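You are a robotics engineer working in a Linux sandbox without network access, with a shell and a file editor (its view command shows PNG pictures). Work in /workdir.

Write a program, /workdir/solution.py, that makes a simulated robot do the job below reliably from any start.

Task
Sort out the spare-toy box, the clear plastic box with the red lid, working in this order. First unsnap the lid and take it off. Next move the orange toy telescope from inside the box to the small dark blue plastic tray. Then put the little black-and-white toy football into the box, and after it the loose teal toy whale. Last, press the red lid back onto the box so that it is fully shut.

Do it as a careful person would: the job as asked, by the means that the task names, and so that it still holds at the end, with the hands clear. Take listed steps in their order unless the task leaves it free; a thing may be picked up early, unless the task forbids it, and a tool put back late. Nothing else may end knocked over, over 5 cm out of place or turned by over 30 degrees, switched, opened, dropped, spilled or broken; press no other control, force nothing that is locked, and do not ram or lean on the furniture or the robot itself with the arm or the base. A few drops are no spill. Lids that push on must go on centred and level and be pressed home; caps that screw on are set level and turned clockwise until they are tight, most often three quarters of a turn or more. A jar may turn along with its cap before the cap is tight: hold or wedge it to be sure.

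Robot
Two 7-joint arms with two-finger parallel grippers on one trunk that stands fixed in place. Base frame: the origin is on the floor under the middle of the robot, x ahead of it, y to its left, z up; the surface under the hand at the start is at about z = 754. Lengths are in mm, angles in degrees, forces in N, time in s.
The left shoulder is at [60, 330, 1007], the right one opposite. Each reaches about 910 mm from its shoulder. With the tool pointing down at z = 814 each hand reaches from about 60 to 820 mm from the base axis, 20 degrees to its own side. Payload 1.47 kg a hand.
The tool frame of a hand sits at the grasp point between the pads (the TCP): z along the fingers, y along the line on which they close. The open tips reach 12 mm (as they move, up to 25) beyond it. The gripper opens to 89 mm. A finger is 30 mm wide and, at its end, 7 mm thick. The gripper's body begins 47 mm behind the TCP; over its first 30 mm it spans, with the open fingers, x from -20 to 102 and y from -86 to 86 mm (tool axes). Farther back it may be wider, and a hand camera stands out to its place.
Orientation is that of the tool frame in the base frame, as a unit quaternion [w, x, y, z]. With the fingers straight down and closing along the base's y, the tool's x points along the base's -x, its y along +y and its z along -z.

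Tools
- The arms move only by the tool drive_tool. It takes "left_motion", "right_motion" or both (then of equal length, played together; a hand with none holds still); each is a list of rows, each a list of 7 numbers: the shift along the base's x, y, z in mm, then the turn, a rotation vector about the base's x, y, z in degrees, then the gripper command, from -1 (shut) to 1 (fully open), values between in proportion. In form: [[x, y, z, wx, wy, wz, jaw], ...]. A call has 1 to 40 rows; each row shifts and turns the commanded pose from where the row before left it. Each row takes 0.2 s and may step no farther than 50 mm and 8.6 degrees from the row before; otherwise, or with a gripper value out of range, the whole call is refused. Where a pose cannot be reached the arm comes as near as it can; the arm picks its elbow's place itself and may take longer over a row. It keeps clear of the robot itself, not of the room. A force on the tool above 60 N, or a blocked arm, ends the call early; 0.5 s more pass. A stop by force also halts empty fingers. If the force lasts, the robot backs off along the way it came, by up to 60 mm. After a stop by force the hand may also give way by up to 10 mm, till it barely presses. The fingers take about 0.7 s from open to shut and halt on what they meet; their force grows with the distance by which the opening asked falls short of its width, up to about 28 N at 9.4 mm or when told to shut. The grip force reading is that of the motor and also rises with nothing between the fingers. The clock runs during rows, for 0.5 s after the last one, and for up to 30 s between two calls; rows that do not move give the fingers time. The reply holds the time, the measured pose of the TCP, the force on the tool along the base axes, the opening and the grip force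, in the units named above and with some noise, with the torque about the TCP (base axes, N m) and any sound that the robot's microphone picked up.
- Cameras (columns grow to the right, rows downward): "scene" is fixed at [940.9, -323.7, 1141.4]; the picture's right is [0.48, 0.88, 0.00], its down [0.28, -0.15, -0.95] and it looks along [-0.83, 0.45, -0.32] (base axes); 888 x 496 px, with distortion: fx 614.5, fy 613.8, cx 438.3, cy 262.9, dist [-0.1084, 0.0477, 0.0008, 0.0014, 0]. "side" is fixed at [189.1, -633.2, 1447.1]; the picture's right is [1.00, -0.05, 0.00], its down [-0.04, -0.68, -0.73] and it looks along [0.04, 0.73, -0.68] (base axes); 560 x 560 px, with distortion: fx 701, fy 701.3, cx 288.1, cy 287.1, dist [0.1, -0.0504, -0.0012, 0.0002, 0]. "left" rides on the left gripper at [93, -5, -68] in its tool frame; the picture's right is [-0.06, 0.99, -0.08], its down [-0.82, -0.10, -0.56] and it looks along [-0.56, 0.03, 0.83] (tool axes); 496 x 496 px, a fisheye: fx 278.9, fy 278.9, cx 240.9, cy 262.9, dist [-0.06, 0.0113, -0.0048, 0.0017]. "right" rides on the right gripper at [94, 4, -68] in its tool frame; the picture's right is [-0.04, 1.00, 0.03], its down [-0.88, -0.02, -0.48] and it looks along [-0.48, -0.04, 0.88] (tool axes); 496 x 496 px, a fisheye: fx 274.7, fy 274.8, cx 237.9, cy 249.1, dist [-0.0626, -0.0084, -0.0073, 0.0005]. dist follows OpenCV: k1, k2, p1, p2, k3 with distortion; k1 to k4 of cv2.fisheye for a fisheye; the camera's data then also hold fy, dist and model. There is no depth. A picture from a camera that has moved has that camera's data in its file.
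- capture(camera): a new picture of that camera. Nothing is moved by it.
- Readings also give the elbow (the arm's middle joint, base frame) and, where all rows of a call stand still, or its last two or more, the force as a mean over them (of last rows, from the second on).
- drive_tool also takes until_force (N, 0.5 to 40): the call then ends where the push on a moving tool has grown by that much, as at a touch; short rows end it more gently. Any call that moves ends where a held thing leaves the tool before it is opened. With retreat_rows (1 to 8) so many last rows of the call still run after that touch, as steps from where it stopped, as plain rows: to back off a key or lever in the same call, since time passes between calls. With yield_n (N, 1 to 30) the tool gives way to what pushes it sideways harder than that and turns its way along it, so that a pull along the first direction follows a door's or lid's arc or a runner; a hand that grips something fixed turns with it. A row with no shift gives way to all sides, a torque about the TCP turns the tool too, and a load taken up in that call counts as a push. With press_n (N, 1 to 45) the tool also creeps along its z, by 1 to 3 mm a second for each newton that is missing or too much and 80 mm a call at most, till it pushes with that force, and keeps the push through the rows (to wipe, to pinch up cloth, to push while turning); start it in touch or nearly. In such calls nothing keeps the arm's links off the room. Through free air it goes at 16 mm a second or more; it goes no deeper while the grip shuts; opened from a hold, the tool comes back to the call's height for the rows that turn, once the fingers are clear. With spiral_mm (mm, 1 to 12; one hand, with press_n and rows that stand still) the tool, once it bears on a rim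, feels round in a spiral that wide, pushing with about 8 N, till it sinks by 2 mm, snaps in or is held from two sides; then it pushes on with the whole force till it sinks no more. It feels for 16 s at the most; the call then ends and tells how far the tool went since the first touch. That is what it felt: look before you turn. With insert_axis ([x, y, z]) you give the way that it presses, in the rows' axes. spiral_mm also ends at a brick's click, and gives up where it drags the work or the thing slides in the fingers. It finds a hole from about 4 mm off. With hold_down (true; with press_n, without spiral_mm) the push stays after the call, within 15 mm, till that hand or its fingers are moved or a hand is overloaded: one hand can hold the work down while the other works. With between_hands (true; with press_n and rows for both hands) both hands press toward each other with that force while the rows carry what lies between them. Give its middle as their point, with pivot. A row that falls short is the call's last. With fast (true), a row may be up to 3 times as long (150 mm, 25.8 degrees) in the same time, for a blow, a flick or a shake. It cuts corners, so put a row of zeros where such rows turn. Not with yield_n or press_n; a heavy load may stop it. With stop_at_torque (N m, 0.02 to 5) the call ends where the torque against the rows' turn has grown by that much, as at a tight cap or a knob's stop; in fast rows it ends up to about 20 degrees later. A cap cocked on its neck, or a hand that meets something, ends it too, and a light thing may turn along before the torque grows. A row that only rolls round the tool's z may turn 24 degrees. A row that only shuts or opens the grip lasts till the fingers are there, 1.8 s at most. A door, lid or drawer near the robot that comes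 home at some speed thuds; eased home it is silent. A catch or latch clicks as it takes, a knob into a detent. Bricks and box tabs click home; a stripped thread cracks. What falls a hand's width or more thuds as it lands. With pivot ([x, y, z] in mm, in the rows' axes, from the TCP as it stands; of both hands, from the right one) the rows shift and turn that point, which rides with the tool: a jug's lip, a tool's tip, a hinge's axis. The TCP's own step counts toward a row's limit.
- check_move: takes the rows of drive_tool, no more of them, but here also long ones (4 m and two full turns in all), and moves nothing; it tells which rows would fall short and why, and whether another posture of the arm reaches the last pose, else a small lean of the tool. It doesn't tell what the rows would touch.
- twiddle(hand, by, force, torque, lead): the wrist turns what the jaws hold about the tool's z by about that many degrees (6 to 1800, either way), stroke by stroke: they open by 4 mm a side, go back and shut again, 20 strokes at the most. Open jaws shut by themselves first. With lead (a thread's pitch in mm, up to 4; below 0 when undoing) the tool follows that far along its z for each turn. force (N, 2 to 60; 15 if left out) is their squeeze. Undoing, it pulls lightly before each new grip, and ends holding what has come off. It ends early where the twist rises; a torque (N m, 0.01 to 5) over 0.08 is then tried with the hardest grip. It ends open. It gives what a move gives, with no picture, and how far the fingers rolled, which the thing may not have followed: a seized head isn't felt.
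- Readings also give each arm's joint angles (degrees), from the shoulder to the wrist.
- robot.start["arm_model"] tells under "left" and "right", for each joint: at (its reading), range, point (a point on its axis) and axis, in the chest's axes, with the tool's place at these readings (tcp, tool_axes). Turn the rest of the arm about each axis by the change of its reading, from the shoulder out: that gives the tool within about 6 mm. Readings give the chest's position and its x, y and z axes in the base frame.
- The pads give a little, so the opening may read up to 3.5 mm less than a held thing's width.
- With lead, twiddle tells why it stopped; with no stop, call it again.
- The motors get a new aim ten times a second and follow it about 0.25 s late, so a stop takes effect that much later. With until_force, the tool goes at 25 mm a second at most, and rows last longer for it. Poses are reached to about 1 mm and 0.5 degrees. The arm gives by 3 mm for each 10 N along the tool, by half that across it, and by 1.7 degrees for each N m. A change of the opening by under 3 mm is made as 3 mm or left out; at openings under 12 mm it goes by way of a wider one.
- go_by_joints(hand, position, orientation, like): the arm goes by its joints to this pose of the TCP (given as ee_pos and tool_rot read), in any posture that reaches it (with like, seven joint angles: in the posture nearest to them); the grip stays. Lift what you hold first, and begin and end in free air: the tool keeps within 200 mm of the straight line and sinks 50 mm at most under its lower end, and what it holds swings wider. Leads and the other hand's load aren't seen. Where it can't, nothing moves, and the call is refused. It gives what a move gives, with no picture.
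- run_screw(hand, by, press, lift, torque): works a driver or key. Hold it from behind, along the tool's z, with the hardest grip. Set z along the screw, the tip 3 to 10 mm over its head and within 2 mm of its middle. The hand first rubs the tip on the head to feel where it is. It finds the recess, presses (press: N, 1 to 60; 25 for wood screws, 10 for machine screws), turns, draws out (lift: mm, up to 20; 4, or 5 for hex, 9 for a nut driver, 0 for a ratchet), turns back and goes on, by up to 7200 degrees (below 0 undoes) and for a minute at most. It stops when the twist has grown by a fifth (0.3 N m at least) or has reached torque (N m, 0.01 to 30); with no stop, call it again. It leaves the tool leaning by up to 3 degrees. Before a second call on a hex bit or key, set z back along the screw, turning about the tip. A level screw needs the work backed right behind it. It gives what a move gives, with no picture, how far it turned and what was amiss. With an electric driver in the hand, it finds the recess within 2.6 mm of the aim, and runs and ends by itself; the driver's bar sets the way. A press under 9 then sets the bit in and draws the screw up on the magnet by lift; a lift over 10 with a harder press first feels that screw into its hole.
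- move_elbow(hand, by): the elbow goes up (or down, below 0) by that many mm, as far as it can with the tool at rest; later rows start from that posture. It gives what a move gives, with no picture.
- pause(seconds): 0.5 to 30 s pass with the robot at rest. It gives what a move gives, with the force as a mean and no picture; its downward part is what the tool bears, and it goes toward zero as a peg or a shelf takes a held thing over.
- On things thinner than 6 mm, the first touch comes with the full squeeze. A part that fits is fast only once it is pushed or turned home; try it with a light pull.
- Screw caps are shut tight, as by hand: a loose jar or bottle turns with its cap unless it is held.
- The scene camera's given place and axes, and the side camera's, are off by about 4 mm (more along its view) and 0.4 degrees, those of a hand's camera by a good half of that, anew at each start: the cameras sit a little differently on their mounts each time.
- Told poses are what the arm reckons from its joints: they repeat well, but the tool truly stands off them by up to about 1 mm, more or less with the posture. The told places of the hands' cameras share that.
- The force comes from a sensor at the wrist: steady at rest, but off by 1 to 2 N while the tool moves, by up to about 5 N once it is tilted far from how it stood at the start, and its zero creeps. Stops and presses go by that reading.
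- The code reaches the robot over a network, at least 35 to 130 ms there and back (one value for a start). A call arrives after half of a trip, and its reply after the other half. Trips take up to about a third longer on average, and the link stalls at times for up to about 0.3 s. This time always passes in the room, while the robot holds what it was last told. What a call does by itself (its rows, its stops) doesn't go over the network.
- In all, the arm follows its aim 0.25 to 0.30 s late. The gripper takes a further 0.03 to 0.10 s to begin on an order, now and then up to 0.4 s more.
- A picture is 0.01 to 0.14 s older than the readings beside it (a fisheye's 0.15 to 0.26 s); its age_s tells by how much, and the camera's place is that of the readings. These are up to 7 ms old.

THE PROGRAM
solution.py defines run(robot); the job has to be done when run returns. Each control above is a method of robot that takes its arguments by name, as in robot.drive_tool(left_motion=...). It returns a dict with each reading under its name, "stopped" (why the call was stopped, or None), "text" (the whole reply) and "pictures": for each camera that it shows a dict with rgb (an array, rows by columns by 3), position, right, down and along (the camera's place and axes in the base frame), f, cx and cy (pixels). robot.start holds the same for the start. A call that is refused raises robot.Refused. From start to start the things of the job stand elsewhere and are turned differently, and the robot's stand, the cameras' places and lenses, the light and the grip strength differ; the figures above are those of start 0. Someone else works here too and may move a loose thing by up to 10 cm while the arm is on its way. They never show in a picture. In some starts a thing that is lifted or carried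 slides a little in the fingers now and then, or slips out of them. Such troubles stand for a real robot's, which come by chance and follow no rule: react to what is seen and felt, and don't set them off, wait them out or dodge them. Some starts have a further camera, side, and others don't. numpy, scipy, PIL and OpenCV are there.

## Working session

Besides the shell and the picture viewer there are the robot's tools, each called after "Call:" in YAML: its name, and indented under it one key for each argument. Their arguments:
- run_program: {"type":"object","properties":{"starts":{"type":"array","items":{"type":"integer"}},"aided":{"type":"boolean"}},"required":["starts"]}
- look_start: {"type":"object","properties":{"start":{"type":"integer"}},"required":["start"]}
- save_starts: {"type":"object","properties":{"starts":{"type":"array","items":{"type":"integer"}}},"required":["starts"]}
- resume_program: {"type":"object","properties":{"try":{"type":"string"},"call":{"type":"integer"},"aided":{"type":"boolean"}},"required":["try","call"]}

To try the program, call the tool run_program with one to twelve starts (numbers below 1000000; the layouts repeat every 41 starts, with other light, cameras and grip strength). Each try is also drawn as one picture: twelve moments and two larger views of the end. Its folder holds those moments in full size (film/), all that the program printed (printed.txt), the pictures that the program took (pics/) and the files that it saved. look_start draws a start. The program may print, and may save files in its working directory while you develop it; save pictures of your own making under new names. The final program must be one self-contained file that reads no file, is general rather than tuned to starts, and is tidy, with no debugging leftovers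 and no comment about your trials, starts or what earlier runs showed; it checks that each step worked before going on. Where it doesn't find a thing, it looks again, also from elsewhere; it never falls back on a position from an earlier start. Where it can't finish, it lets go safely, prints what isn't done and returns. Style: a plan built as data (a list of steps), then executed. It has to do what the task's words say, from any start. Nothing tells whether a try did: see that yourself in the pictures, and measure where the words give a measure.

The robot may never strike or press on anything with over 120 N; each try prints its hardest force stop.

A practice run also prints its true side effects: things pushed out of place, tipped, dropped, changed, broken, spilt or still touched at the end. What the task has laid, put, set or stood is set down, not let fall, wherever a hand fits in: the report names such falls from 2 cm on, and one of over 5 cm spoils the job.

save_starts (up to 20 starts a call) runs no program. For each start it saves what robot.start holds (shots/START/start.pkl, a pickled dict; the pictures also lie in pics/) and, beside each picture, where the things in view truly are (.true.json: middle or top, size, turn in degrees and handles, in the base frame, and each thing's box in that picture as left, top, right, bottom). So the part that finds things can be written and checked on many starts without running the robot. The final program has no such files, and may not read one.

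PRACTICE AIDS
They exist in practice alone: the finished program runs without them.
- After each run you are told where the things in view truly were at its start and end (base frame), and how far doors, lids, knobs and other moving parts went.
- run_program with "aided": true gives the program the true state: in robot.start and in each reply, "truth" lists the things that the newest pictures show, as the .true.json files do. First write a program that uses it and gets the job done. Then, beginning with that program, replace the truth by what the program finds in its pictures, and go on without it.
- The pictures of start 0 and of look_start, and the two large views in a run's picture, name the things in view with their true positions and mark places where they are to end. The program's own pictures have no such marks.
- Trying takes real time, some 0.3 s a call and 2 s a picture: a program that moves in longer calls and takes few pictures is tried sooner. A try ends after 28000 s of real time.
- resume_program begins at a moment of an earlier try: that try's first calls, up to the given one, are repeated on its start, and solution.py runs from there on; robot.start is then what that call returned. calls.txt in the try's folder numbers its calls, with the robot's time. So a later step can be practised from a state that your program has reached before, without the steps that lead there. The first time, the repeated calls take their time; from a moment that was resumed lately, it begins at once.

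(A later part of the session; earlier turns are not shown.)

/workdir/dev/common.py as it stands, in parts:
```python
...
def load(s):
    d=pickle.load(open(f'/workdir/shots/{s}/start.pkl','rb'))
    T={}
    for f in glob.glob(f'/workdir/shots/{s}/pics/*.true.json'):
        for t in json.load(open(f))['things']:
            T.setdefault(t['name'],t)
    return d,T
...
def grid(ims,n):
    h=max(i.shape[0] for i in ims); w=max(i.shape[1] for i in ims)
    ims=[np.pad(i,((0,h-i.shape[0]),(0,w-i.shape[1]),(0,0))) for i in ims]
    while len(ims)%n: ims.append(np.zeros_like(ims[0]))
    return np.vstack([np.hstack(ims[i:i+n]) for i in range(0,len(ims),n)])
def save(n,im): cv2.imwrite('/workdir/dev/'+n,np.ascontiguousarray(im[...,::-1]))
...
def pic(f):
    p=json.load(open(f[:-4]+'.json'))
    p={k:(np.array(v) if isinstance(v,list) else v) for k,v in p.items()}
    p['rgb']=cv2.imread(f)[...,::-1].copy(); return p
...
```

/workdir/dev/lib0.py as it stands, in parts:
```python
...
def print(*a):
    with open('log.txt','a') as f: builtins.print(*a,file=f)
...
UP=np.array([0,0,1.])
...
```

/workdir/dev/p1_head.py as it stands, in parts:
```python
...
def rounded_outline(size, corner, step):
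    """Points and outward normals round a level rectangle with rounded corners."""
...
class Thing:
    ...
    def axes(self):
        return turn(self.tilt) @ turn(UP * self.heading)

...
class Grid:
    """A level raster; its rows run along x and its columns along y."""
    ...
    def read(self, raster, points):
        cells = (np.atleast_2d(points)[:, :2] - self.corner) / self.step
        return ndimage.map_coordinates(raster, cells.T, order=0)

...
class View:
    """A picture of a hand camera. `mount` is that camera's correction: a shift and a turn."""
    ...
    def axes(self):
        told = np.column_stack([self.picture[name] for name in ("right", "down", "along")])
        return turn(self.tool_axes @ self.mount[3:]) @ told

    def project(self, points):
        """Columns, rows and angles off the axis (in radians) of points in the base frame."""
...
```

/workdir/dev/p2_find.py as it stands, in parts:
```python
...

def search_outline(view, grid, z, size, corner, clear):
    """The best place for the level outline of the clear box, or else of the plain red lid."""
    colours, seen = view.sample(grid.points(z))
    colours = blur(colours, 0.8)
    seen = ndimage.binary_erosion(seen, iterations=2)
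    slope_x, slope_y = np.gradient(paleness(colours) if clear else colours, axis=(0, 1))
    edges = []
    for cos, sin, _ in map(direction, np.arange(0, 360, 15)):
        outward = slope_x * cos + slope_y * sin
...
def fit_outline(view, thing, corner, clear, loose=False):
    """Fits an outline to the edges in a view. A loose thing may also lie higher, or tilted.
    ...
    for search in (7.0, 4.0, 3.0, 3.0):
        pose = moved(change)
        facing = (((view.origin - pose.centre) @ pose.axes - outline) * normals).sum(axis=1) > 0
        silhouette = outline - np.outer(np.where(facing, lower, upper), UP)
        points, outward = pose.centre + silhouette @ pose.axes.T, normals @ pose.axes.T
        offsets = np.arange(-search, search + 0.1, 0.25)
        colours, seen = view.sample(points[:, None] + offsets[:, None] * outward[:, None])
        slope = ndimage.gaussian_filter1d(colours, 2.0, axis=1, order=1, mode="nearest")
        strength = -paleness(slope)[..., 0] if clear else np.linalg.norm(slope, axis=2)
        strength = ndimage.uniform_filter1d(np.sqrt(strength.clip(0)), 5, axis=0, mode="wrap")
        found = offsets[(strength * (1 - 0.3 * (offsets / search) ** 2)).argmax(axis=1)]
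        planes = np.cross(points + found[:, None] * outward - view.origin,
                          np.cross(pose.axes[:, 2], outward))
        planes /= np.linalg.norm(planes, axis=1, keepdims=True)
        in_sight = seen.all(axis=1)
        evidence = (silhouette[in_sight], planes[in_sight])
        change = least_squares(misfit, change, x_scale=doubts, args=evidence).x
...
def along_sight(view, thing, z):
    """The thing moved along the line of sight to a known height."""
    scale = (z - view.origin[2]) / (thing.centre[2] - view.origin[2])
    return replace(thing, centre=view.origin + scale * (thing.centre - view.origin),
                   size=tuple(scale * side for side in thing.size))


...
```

```bash
cd /workdir/dev && cat lib0.py && cat e9.py && ls ../runs
```

```text
import numpy as np, cv2, pickle
from scipy.spatial.transform import Rotation as Rot
import builtins
def print(*a):
    with open('log.txt','a') as f: builtins.print(*a,file=f)
def unit(v):
    v=np.asarray(v,float); return v/np.linalg.norm(v)
def frame(z,x=None,y=None):
    z=unit(z)
    if x is None:
        x=unit(np.cross(y,z)); y=np.cross(z,x)
    else:
        y=unit(np.cross(z,x)); x=np.cross(y,z)
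    return np.stack([x,y,z],1)
UP=np.array([0,0,1.])
def hd(a): return np.array([np.cos(np.radians(a)),np.sin(np.radians(a)),0])
def down(a): return frame(-UP,x=-hd(a))
def quat(R):
    q=Rot.from_matrix(R).as_quat(); return [float(q[3]),*map(float,q[:3])]
class B:
    def __init__(s,robot):
        s.r=robot; s.s=robot.start; s.T={}; s.upd(s.s)
        s.jaw={h:(1.0 if s.s[h+'_gripper_width']>88 else (-1 if s.s[h+'_grip_force']>10 else s.s[h+'_gripper_width']/44.5-1)) for h in('left','right')}
        s.n=0
    def upd(s,r):
        s.s={**s.s,**r}
        tr=r.get('truth')
        if tr:
            if isinstance(tr,dict): tr=tr.get('things',[])
            for t in tr: s.T[t['name']]=t
        return r
    def pos(s,h): return np.array(s.s[h+'_ee_pos'],float)
    def rot(s,h):
        q=s.s[h+'_tool_rot']; return Rot.from_quat([*q[1:],q[0]]).as_matrix()
    def rows(s,h,p=None,R=None,w=None,step=40,n=None):
        if w is not None: s.jaw[h]=float(np.clip(w/44.5-1,-1,1))
        d=np.zeros(3) if p is None else np.asarray(p,float)-s.pos(h)
        rv=np.zeros(3) if R is None else Rot.from_matrix(R@s.rot(h).T).as_rotvec(degrees=True)
        if n is None: n=int(max(1,np.ceil(np.linalg.norm(d)/step),np.ceil(np.linalg.norm(rv)/8)))
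        return [[*map(float,d/n),*map(float,rv/n),s.jaw[h]]]*n
    def show(s,h,tag=''):
        r=s.s
        extra=[l for l in r['text'].split('\n') if not l.startswith(('left_','right_','chest','time_s','left joints','right joints','stopped in'))]
        print(tag,h,r['time_s'],'p',r[h+'_ee_pos'],'F',r[h+'_contact_force'],'T',r[h+'_torque'],'w',r[h+'_gripper_width'],'g',r[h+'_grip_force'],str(r['stopped'])[:70],[e[:200] for e in extra])
    def drive(s,h,rows,tag='',**k):
        r=s.upd(s.r.drive_tool(**{h+'_motion':rows},**k)); s.show(h,tag); return r
    def move(s,h,p=None,R=None,w=None,step=40,n=None,tag='',**k):
        rows=s.rows(h,p,R,w,step,n)
        while rows:
            r=s.drive(h,rows[:40],tag,**k); rows=rows[40:]
            if r['stopped']: break
        return r
    def by(s,h,d,**k): return s.move(h,s.pos(h)+np.asarray(d,float),**k)
    def joints(s,h,p,R,like=None):
        k={} if like is None else {'like':like}
        r=s.upd(s.r.go_by_joints(hand=h,position=[float(v) for v in p],orientation=quat(R),**k)); s.show(h,'joints'); print('   q',r[h+'_joint angles'])
    def cap(s,c):
        r=s.upd(s.r.capture(camera=c)); return r['pictures'][c]
    def truth(s,*names):
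        for n in names or ('spare toy box','lid'):
            t=s.T[n]; print('   TRUTH',*[v for k,v in t.items() if k not in('box','size')])
from scipy.optimize import least_squares
class Kin:
    def __init__(s,m,chest):
        s.at=np.array(m['at']); s.lim=np.array(m['range']); s.pt=np.array(m['point'])+chest; s.ax=np.array(m['axis']); s.tcp=np.array(m['tcp'])+chest; s.R0=np.array(m['tool_axes']).T
    def fk(s,q):
        Rs=Rot.from_rotvec(s.ax*np.radians(q-s.at)[:,None]).as_matrix()
        R=np.eye(3); t=np.zeros(3); P=[]
        for Ri,p in zip(Rs,s.pt):
            P.append(R@p+t); t=t+R@(p-Ri@p); R=R@Ri
        return R@s.tcp+t,R@s.R0,np.array(P)
    def ik(s,p,R,q0,w=.02):
        def f(q):
            a,b,P=s.fk(q)
            return np.r_[a-p,200*Rot.from_matrix(b@R.T).as_rotvec(),w*(q-q0)]
        r=least_squares(f,np.clip(q0,s.lim[:,0]+3,s.lim[:,1]-3),bounds=(s.lim[:,0]+2,s.lim[:,1]-2))
        return r.x,np.linalg.norm(r.fun[:6])
def tilted(a,th): return frame(hd(a)*np.cos(np.radians(th))-UP*np.sin(np.radians(th)),y=hd(a-90))
def run(robot):
    b=B(robot); h='left'; a=-7; u=hd(a); v=hd(a+90); c=np.array([442,119,759.]); g=np.array([446.7,161.4,848])
    b.jaw[h]=26/44.5-1
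    tilt=Rot.from_rotvec(v*np.radians(3.3)).as_matrix()
    b.move(h,b.pos(h)+u*1.5,tilt@down(a+180),w=21)
    b.by(h,-UP*20,step=1.5,until_force=2,tag='touch')
    b.by(h,-UP*.7)
    b.move(h,w=0,tag='shut'); b.cap(h); b.truth('lid')
    b.by(h,UP*15); b.move(h,b.pos(h)+UP*65,down(a+180)); b.cap(h); b.truth('lid')
    b.move(h,g+UP*30,step=40); b.cap(h); b.truth()
    if b.s['left_gripper_width']<5: return
    d=np.array(b.T['spare toy box']['centre'])-b.T['lid']['centre']; d[2]=-10
    b.by(h,d)
    for du,dv,da in [(-2,2,0),(2.5,-2,0),(-1,-2,2),(0,0,-2)]:
        b.cap(h); c=np.array(b.T['spare toy box']['centre']); d=c-b.T['lid']['centre']; d[2]=0; c[2]=759; a=b.T['spare toy box']['yaw']-180
        print('CASE',du,dv,da)
        b.move(h,b.pos(h)+d+u*(du-.75*da)+v*dv,down(a+180+da))
        b.by(h,-UP*25,step=1.5,until_force=1.2,tag=f'ON'); b.cap(h); b.truth()
        b.move(h,w=22); b.by(h,UP*15); b.cap(h); b.truth()
        b.move(h,c+UP*108,w=0)
        b.by(h,-UP*30,step=1.5,until_force=1.5,tag='touch')
        pts=[np.zeros(3)]+[hd(a+180+45*k)*min(1.5+.5*k,3.5) for k in range(14)]+[np.zeros(3)]
        b.drive(h,[[*map(float,d),0,0,0,-1] for d in np.diff(pts,axis=0)],press_n=3,tag='RUB'); b.cap(h); b.truth()
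        b.by(h,UP*15); c=np.array(b.T['lid']['centre']); c[2]=759; a=b.T['lid']['yaw']-180
        b.move(h,c+UP*103+v*43,down(a+180),w=21)
        b.by(h,-UP*30,step=1.5,until_force=1.5,tag='touch'); b.move(h,w=0); b.by(h,UP*23,n=4)
        if b.s['left_gripper_width']<5: return
003_start6
004_start6
005_start6
006_start6
007_start6
008_start6
009_start6
010_start6
011_start6
```

```bash
cd /workdir/dev && python3 -c "
from common import *
ims=[cv2.imread('/workdir/start0/pics/000_%s.png'%n)[...,::-1] for n in ('scene','side','left','right')]
save('a.png',np.vstack([grid(ims[:2],2)[:, :1448],np.pad(grid(ims[2:],2),((0,0),(0,456),(0,0)))]))
"; cat e3.py e4.py; cat ../runs/006_start6/calls.txt | cut -c1-150; python3 -c "
from common import *
d,T=load(0)
for k,v in T.items(): print(v)
print([k for k in d]); print({k:v for k,v in d['pictures']['left'].items() if k!='rgb'}); print(d['arm_model'])
"
```

```text
def run(robot):
    b=B(robot); b.cap('left'); L=b.T['lid']; c=np.array(L['centre']); a=(L['yaw']+90)%180-90; u=hd(a); v=hd(a+90)
    z0=b.T['spare toy box']['foot_top_z'][0]; c[2]=z0
    h='left'
    b.move(h,c+UP*200+v*60+u*40,down(a+90))
    b.move(h,c+UP*130+v*43+u*20,down(a+179),w=24); print(b.s['left_joint angles'])
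    R=tilted(a,18)
    b.move('right',c-u*115+UP*170,R); print(b.s['right_joint angles'])
    b.move('right',c-u*115+UP*30,R)
    b.move('right',c-u*100+UP*23,R)
    b.move('right',c-u*53+UP*22,R,step=5); print(b.s['right_joint angles'])
    b.cap('right'); b.truth()
    b.move('right',w=0)
    b.cap('right'); b.truth()
    b.move(h,c+UP*100+v*43-u*15,down(a+180),step=10)
    b.by(h,-UP*20,step=1.5,until_force=2,tag='touch')
    b.move(h,w=0,tag='shut')
    b.cap('scene');b.truth()
    for i in range(10):
        b.by(h,UP*2,n=2); b.show('right','      ')
    b.cap('left'); b.cap('right'); b.truth()
def run(robot):
    b=B(robot); b.cap('left'); L=b.T['lid']; c=np.array(L['centre']); a=(L['yaw']+90)%180-90; u=hd(a); v=hd(a+90)
    z0=b.T['spare toy box']['foot_top_z'][0]; c[2]=z0
    h='left'
    b.move(h,c+UP*160+u*90,down(a)); b.cap(h)
    b.move(h,c+UP*160+v*90,down(a+90)); b.cap(h)
    b.move(h,c+UP*160-u*60,down(a+179),w=26); b.cap(h)
    b.move(h,c+UP*96+v*43,down(a+180),step=20)
    b.by(h,-UP*20,step=1.5,until_force=2,tag='touch')
    b.move(h,w=0,tag='shut'); g=b.pos(h); b.cap(h)
    b.move('right',[330,-200,1000],down(-90))
    b.move('right',[330,-150,950],down(-179)); print(b.s['right_joint angles'])
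    R=tilted(a,22)
    b.move('right',c-u*115-v*120+UP*110,R); print(b.s['right_joint angles'])
    b.move('right',c-u*115+UP*90,R); print(b.s['right_joint angles'])
    b.move('right',c-u*110+UP*24,R,step=10); b.cap('right')
    b.move('right',c-u*58+UP*24,R,step=8); print(b.s['right_joint angles'])
    b.cap('right'); b.truth()
    b.move('right',w=0)
    b.cap('scene');b.truth()
    b.by(h,UP*8,n=8); b.show('right')
    b.by(h,UP*22,n=3)
    b.by(h,v*125); b.cap(h)
    b.by(h,-UP*70)
    b.by(h,-UP*20,step=1.5,until_force=2,tag='lid down'); g2=b.pos(h)
    b.move(h,w=26); b.by(h,UP*90); b.cap(h); b.truth()
    b.move('right',w=89)
    b.move('right',c-u*115+UP*30,R,step=15)
    b.move('right',c-u*115+UP*110,R)
    b.move('right',[330,-150,950],down(-179))
    b.move(h,c+UP*130-u*60,down(a+180),w=89); b.cap(h)
    b.move(h,c+UP*105+v*43,down(a+180),w=26); b.cap(h); b.truth()
    b.move(h,g2+UP*60); b.move(h,g2+UP*8)
    b.by(h,-UP*20,step=1.5,until_force=2,tag='touch')
    b.move(h,w=0,tag='shut')
    b.by(h,UP*80); b.move(h,g+UP*22); b.cap(h); b.truth()
    b.by(h,-UP*30,step=1.5,until_force=3,tag='on box'); b.cap(h); b.truth()
    b.move(h,w=26); b.cap('scene'); b.truth()
    b.by(h,UP*15); b.move(h,c+UP*105,w=0)
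    b.by(h,-UP*30,step=1.5,until_force=2,tag='touch')
    for i in range(6): b.by(h,-UP*1.5,n=2)
    b.cap('scene'); b.truth()
1 1.8 s drive_tool
2 1.9 s capture
3 3.6 s drive_tool
4 3.7 s capture
5 6.7 s drive_tool
6 6.8 s capture
7 9.9 s drive_tool
8 10.0 s capture
9 12.4 s drive_tool
10 14.6 s drive_tool
11 15.6 s drive_tool
12 15.7 s capture
13 18.8 s drive_tool
14 21.8 s drive_tool
15 24.3 s drive_tool
16 26.8 s drive_tool
17 28.8 s drive_tool
18 28.9 s capture
19 31.0 s drive_tool
20 31.1 s capture
21 32.7 s drive_tool
22 32.8 s capture
23 35.9 s drive_tool
24 37.1 s drive_tool
25 39.4 s drive_tool
26 39.5 s capture
27 40.5 s drive_tool
28 41.6 s drive_tool
29 42.7 s drive_tool
30 43.9 s drive_tool
31 44.0 s capture
32 45.1 s drive_tool
33 46.5 s drive_tool
34 47.6 s drive_tool
35 50.0 s drive_tool
36 52.5 s drive_tool
37 52.6 s capture
38 55.0 s drive_tool
39 55.1 s capture
40 56.6 s drive_tool
41 57.7 s drive_tool
42 60.5 s drive_tool
43 61.5 s drive_tool
44 62.6 s drive_tool
45 63.4 s drive_tool
46 63.5 s capture
47 68.2 s drive_tool
48 68.3 s capture
49 69.3 s drive_tool
50 69.4 s capture
51 70.3 s drive_tool
52 71.7 s drive_tool
53 76.3 s drive_tool
54 77.4 s drive_tool
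55 78.4 s drive_tool
56 79.5 s drive_tool
57 80.5 s drive_tool
58 81.7 s drive_tool
59 82.8 s drive_tool
60 82.9 s capture
{'name': 'spare toy box', 'centre': [359.0, 164.0, 785.0], 'size': [162.0, 90.0, 61.0], 'yaw': -166.0, 'tilt': 0, 'foot_top_z': [754.0, 815.0], 'box': [321, 248, 424, 283]}
{'name': 'toy telescope', 'centre': [359.0, 164.0, 768.0], 'size': [66.0, 21.0, 20.0], 'yaw': 104.0, 'tilt': 0, 'foot_top_z': [758.0, 778.0], 'box': [367, 258, 386, 273]}
{'name': 'toy tray', 'top': [305.0, -182.0, 758.0], 'size': [125.0, 69.0], 'yaw': -130.0}
{'name': 'toy football', 'centre': [229.0, -9.0, 763.0], 'size': [17.0, 17.0, 17.0], 'yaw': 17.0, 'tilt': 0, 'foot_top_z': [754.0, 772.0], 'box': [284, 339, 297, 352]}
{'name': 'spares box', 'top': [359.0, 164.0, 758.0], 'size': [130.0, 58.0], 'yaw': -166.0}
{'name': 'toy whale', 'centre': [357.0, 58.0, 762.0], 'size': [25.0, 39.0, 15.0], 'yaw': -35.0, 'tilt': 0, 'foot_top_z': [754.0, 770.0], 'box': [369, 296, 390, 318]}
{'name': 'lid', 'centre': [359.0, 164.0, 814.0], 'size': [170.0, 98.0, 17.0], 'yaw': -166.0, 'tilt': 0, 'foot_top_z': [805.0, 822.0], 'box': [312, 201, 436, 264]}
{'name': 'wrapped card stack', 'centre': [650.0, 302.0, 786.0], 'size': [57.0, 82.0, 8.0], 'yaw': 164.0, 'tilt': 1, 'foot_top_z': [781.0, 791.0], 'box': [519, 166, 559, 201]}
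{'name': 'ink-stained blank top left dust flap', 'centre': [511.0, 475.0, 755.0], 'handles': [[505.0, 477.0, 755.0]], 'moves': 'turns', 'axis': [0.31, 0.95, -0.05], 'pivot': [518.0, 473.0, 756.0], 'now': -0.0, 'shut_open': [-30.0, 110.0], 'box': [425, 145, 433, 150]}
{'name': 'bag of card stacks', 'centre': [670.0, 266.0, 773.0], 'corners': [[555.0, 185.0, 782.0], [728.0, 137.0, 782.0], [783.0, 348.0, 785.0], [616.0, 393.0, 787.0]], 'top_z': 794.0, 'box': [496, 157, 579, 247]}
['stopped', 'text', 'time_s', 'left_ee_pos', 'left_tool_rot', 'left_contact_force', 'left_torque', 'left_gripper_width', 'left_grip_force', 'left_joint angles', 'left_elbow', 'right_ee_pos', 'right_tool_rot', 'right_contact_force', 'right_torque', 'right_gripper_width', 'right_grip_force', 'right_joint angles', 'right_elbow', 'chest position', 'chest axes', 'pictures', 'arm_model']
{'position': array([ 354.9,  285. , 1100.8]), 'right': array([0.0626, 0.9948, 0.08  ]), 'down': array([ 0.8247, -0.0967,  0.5572]), 'along': array([ 0.562 ,  0.0311, -0.8265]), 'f': 278.9, 'cx': 240.9, 'cy': 262.9, 'fy': 278.9, 'dist': array([-0.06  ,  0.0113, -0.0048,  0.0017]), 'model': 'fisheye', 'age_s': 0.217}
{'left': {'at': [64.65, -27.74, -48.27, 122.82, -20.83, 77.35, -155.36], 'range': [[-175.0, 175.0], [-116.0, 118.0], [-175.0, 175.0], [-3.0, 181.0], [-175.0, 175.0], [-95.0, 178.0], [-175.0, 175.0]], 'point': [[60.0, 330.0, 0.0], [60.0, 330.0, 0.0], [1.6, 453.3, 259.3], [50.3, 442.1, 275.6], [379.9, 321.1, 271.2], [379.9, 321.1, 271.2], [448.9, 289.4, 174.1]], 'axis': [[0.0, 0.0, -1.0], [0.9037, 0.4281, 0.0], [0.1993, -0.4207, -0.885], [0.3189, 0.8818, -0.3474], [-0.8867, 0.407, 0.2192], [0.4171, 0.9089, -0.0004], [0.0004, 0.0003, 1.0]], 'slides': [False, False, False, False, False, False, False], 'tcp': [448.9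, 289.4, 24.3], 'tool_axes': [[-1.0, 0.0002, 0.0004], [0.0002, 1.0, -0.0003], [-0.0004, -0.0003, -1.0]]}, 'right': {'at': [50.38, -16.19, -12.17, 106.25, -3.38, 89.54, -141.27], 'range': [[-175.0, 175.0], [-116.0, 118.0], [-175.0, 175.0], [-3.0, 181.0], [-175.0, 175.0], [-95.0, 178.0], [-175.0, 175.0]], 'point': [[60.0, -330.0, 0.0], [60.0, -330.0, 0.0], [7.9, -392.9, 281.4], [47.9, -362.0, 295.7], [318.4, -151.1, 370.6], [318.4, -151.1, 370.6], [377.8, -103.5, 273.7]], 'axis': [[0.0, 0.0, 1.0], [-0.7703, 0.6377, 0.0], [-0.1778, -0.2147, 0.9604], [-0.6239, 0.7793, 0.0588], [0.7804, 0.6253, -0.0071], [-0.6253, 0.7804, -0.0002], [0.0008, 0.0004, -1.0]], 'slides': [False, False, False, False, False, False, False], 'tcp': [377.9, -103.4, 123.9], 'tool_axes': [[-1.0, 0.0004, -0.0008], [0.0004, 1.0, 0.0004], [0.0008, 0.0004, -1.0]]}}
```

View /workdir/dev/a.png

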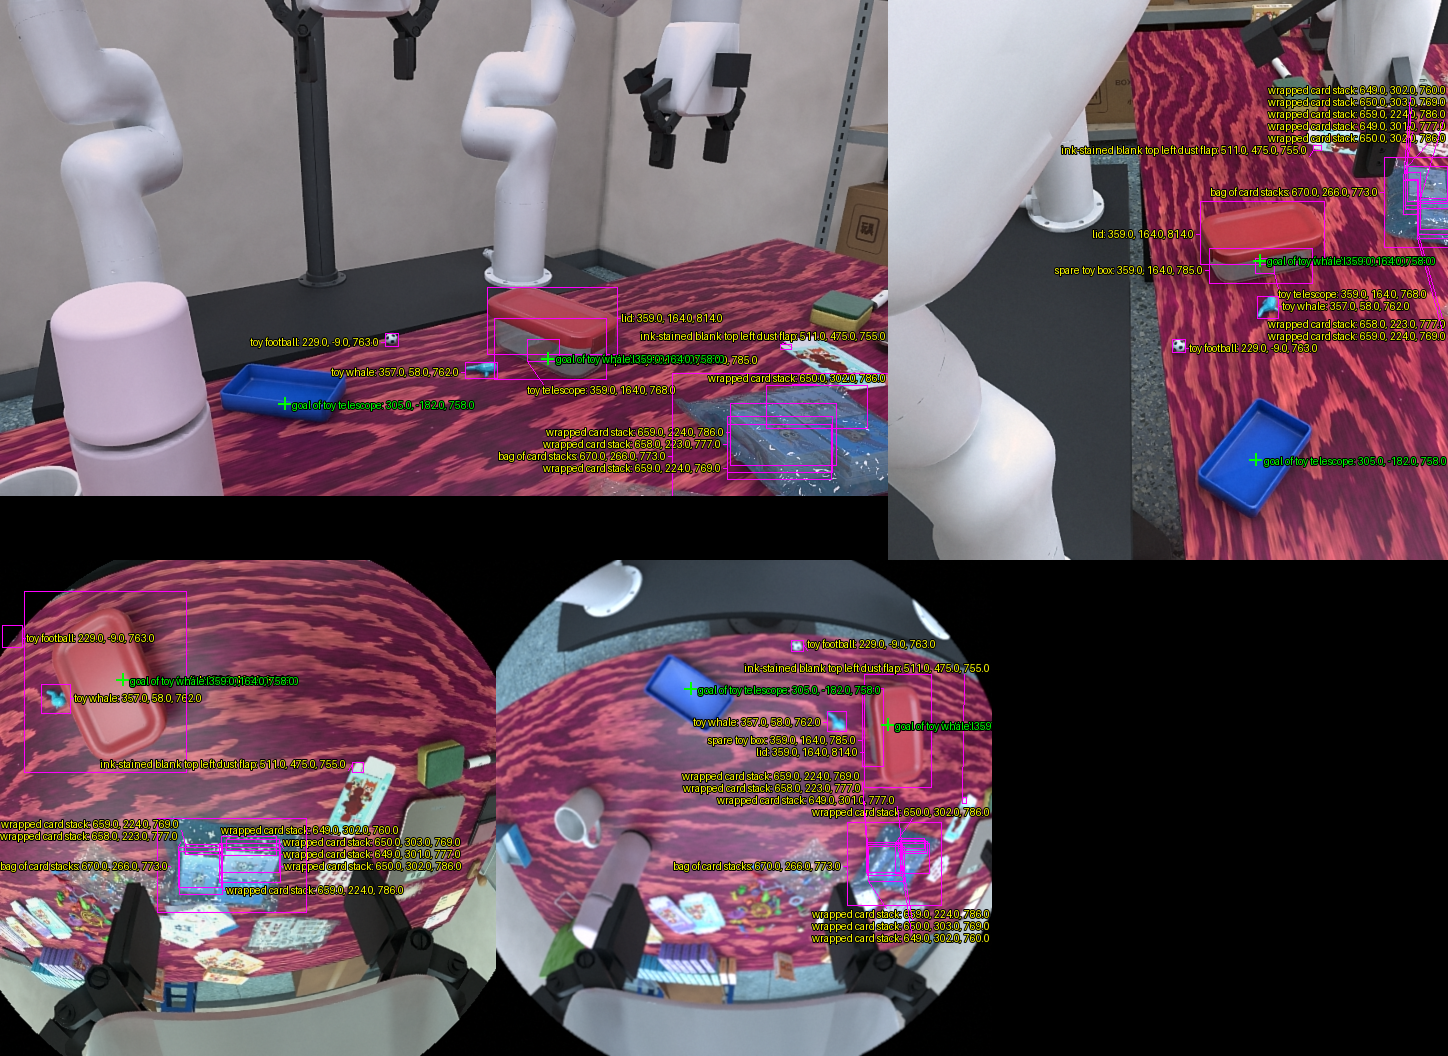

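```bash
cd /workdir/dev && ls ../runs/006_start6/pics ../runs/011_start6/pics | tr '\n' ' '; cat > rv.py <<'E'
from common import *
import common,sys,time
exec(open('/workdir/dev/p1_head.py').read()+open('/workdir/dev/p2_find.py').read())
np.set_printoptions(precision=1,suppress=True,linewidth=200)
_d,_T=load(6)
def runview(f,w=26):
    p=pic(f); h='left' if 'left' in f else 'right'; p0=_d['pictures'][h]; q=_d[h+'_tool_rot']
    R0=Rotation.from_quat([*q[1:],q[0]]).as_matrix(); A=lambda p:np.column_stack([p[k] for k in('right','down','along')])
    R=A(p)@A(p0).T@R0; tcp=p['position']-R@R0.T@(p0['position']-_d[h+'_ee_pos'])
    return View(p,tcp,R,w,np.zeros(6))
E
python3 -c "
from common import *
import glob
F=[glob.glob('../runs/006_start6/pics/%03d_left.png'%n)[0] for n in (4,7,9,14,32,37,45,47)]
save('a.png',grid([pic(f)['rgb'] for f in F],4))
"
```

```text
../runs/006_start6/pics: 002_left.json 002_left.png 004_left.json 004_left.png 007_left.json 007_left.png 009_left.json 009_left.png 014_left.json 014_left.png 022_right.json 022_right.png 025_right.json 025_right.png 027_scene.json 027_scene.png 032_left.json 032_left.png 037_left.json 037_left.png 045_left.json 045_left.png 047_left.json 047_left.png 056_left.json 056_left.png 058_left.json 058_left.png 061_scene.json 061_scene.png 073_scene.json 073_scene.png  ../runs/011_start6/pics: 058_left.json 058_left.png 061_left.json 061_left.png 063_left.json 063_left.png 066_left.json 066_left.png 069_left.json 069_left.png 073_left.json 073_left.png 078_left.json 078_left.png 085_left.json 085_left.png 088_left.json 088_left.png 092_left.json 092_left.png 097_left.json 097_left.png 104_left.json 104_left.png 107_left.json 107_left.png 111_left.json 111_left.png 116_left.json 116_left.png 123_left.json 123_left.png 126_left.json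 126_left.png 129_left.json 129_left.png 134_left.json 134_left.png 
```

View /workdir/dev/a.png

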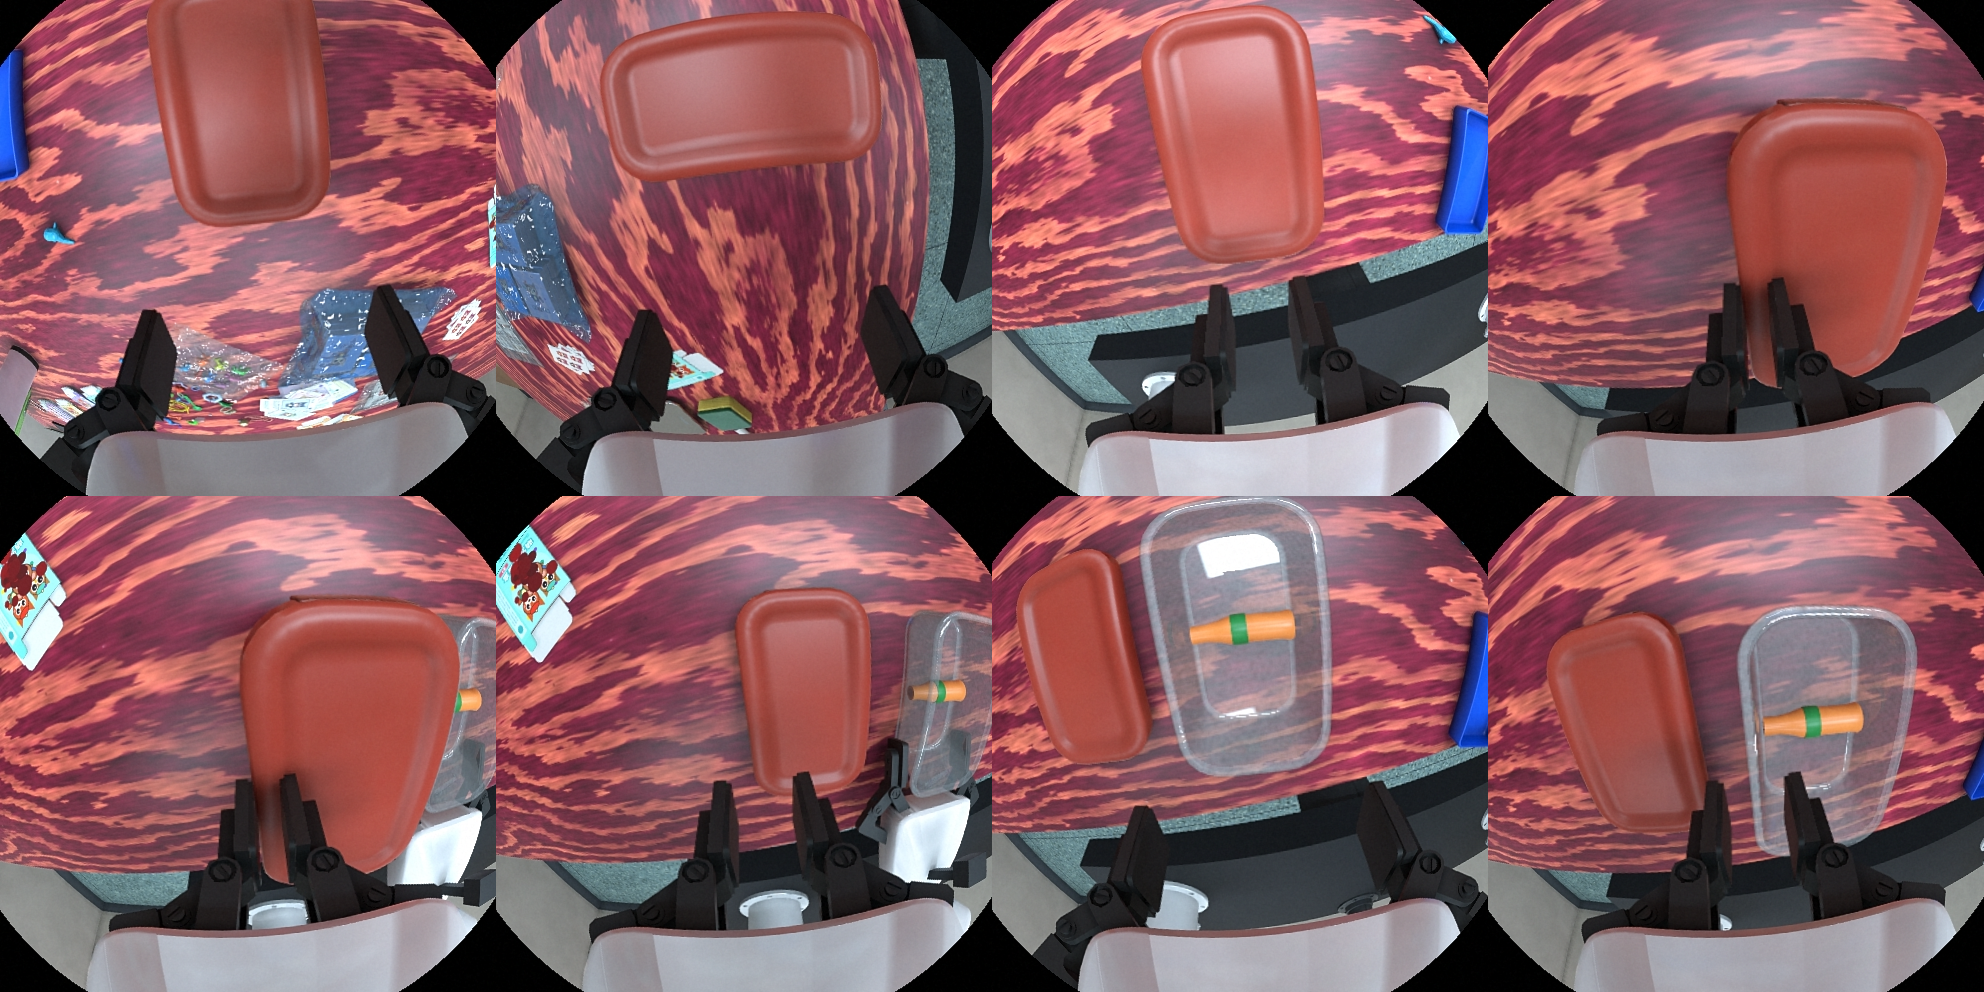

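```bash
cd /workdir/dev && python3 - <<'E'
s=open('p2_find.py').read()
s=s.replace('''def search_outline(''','''def tint(colours):
    """The colours with little weight on their white part, so that highlights hardly count."""
    return colours @ np.array([[1.0, 0.0, 0.3], [-1.0, 2.0, 0.0], [0.0, -2.0, 0.0]], np.float32)


def search_outline(''',1)
s=s.replace("if clear else np.linalg.norm(slope, axis=2)","if clear else np.linalg.norm(tint(slope), axis=2)")
open('p2_find.py','w').write(s)
E
cat >> rv.py <<'E'
def draw(v,t,corner,clear,im=None,sc=2):
    if im is None: im=cv2.resize(v.rgb.astype('uint8'),None,fx=sc,fy=sc,interpolation=cv2.INTER_CUBIC)
    o,n=rounded_outline(t.size,corner,4.); up,lo=(1,4) if clear else (3,17)
    f=(((v.origin-t.centre)@t.axes-o)*n).sum(1)>0
    c,r,_=v.project(t.centre+(o-np.outer(np.where(f,lo,up),UP))@t.axes.T)
    for a,b in zip(c,r): cv2.circle(im,(int(round((a+.5)*sc-.5)),int(round((b+.5)*sc-.5))),1,(0,255,0),-1)
    return im
E
cat > t3.py <<'E'
from rv import *
ims=[]
for n,w,c,z,clear in [(4,89,(442,119),827,0),(7,89,(442,119),827,0),(9,26,(442,119),827,0),(14,12,(442,119),827,0),(32,12,(457,243),856,0),(37,26,(457,243),781,0),(45,89,(457,243),781,0),(47,26,(457,243),781,0),(45,89,(442,119),819.5,1),(47,26,(442,119),819.5,1)]:
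    v=runview('../runs/006_start6/pics/%03d_left.png'%n,w); size,corner=(BOX_SIZE,BOX_CORNER) if clear else (LID_SIZE,LID_CORNER)
    t0=search_outline(v,Grid(c,200,2.),z-(0 if clear else 3),size,corner,clear); t0.centre[2]=z
    o=f'{n} s {t0.score:.2f} {t0.centre[:2]} {t0.heading}'
    for loose in (0,1):
        t=fit_outline(v,t0,corner,clear,loose); a=along_sight(v,t,z)
        o+=f' | {t.centre} {t.heading:.1f} {t.tilt[:2]} {t.score:.2f} -> {a.centre[:2]} {np.array(a.size)}'
    print(o)
    if n in(9,14,37) or clear or n==7: ims.append(draw(v,t,corner,clear)[:800,150:])
save('a.png',cv2.resize(common.grid(ims,3),None,fx=.8,fy=.8))
E
python3 t3.py; ./lg 006 | grep -i truth | head -20
```

```text
4 s 0.28 [442. 119.] -9.0 | [441.5 118.1 827.7] -6.6 [0. 0.] 0.76 -> [441.6 118.1] [168.8  96.4] | [441.8 117.9 827.8] -6.7 [0.6 0.2] 0.77 -> [441.8 117.9] [168.8  96.5]
7 s 0.34 [442. 121.] -9.0 | [441.6 119.5 825.8] -6.6 [ 0. -0.] 0.98 -> [441.6 119.4] [166.7  95.3] | [441.6 119.3 825.8] -6.6 [ 0.6 -0.1] 0.97 -> [441.6 119.2] [166.7  95.3]
9 s 0.34 [444. 121.] -6.0 | [442.5 120.2 827.2] -6.5 [ 0. -0.] 1.00 -> [442.5 120.2] [168.2  96.1] | [441.7 120.1 827.6] -6.5 [ 0.5 -1. ] 1.00 -> [441.6 120.1] [168.6  96.4]
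14 s 0.23 [442. 119.] -9.0 | [441.3 118.5 826.8] -6.8 [-0. -0.] 0.60 -> [441.5 118.6] [167.7  95.8] | [441.4 118.9 826.4] -7.0 [-0.9  0.2] 0.60 -> [442.  119.1] [166.9  95.4]
32 s 0.26 [457. 243.] -9.0 | [458.  241.9 856.5] -6.9 [0. 0.] 0.59 -> [457.5 241.8] [168.9  96.5] | [458.  243.3 852.3] -7.2 [-6.5  1.1] 0.63 -> [461.8 244.4] [161.4  92.2]
37 s 0.42 [457. 245.] -3.0 | [455.9 244.3 784.4] -6.0 [0. 0.] 0.71 -> [454.1 243.8] [171.2  97.8] | [457.1 244.2 781.8] -6.3 [-0.3  3.8] 0.86 -> [456.7 244. ] [168.7  96.4]
45 s 0.51 [455. 243.] -12.0 | [454.6 242.5 783.7] -8.4 [0. 0.] 0.81 -> [454.3 244.5] [170.6  97.5] | [457.  243.  781.4] -6.2 [2.  3.2] 1.00 -> [456.9 243.3] [168.4  96.2]
47 s 0.39 [455. 243.] -9.0 | [456.6 241.5 786.2] -6.8 [-0.  0.] 0.61 -> [453.7 244.8] [173.9  99.4] | [457.5 242.4 783.7] -6.1 [-0.6  3.6] 0.82 -> [456. 244.] [171.   97.7]
45 s 0.59 [440. 119.] -6.0 | [441.6 119.5 819.5] -6.8 [-0. -0.] 0.88 -> [441.6 119.5] [160.  88.] | [441.1 119.4 819.6] -6.8 [ 0.1 -0.4] 0.90 -> [441.1 119.4] [160.1  88. ]
47 s 0.54 [442. 121.] -9.0 | [441.8 119.6 819.2] -7.0 [-0. -0.] 0.83 -> [442.1 119.7] [159.6  87.8] | [441.8 119.7 819.2] -6.9 [-0.4 -0.3] 0.83 -> [442.  119.8] [159.6  87.8]
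   TRUTH spare toy box [442 118 789] 173 0 [759 819]
   TRUTH lid [442 118 818] 173 0 [810 827]
   TRUTH spare toy box [442 119 789] 173 0 [759 819]
   TRUTH lid [442 119 818] 173 0 [810 827]
   TRUTH spare toy box [442 119 789] 173 0 [759 819]
   TRUTH lid [457 243 772] 174 3 [759 786]
   TRUTH spare toy box [442 119 789] 173 0 [759 819]
   TRUTH lid [457 243 772] 174 3 [759 786]
   TRUTH spare toy box [442 119 789] 173 0 [759 819]
   TRUTH lid [470 242 772] -175 3 [759 786]
   TRUTH spare toy box [442 119 789] 173 0 [759 819]
   TRUTH lid [470 242 772] -175 3 [759 786]
   TRUTH spare toy box [442 119 789] 173 0 [759 819]
   TRUTH lid [470 242 772] -175 3 [759 786]
   TRUTH spare toy box [442 119 789] 173 0 [759 819]
   TRUTH lid [470 242 772] -175 3 [759 786]
```

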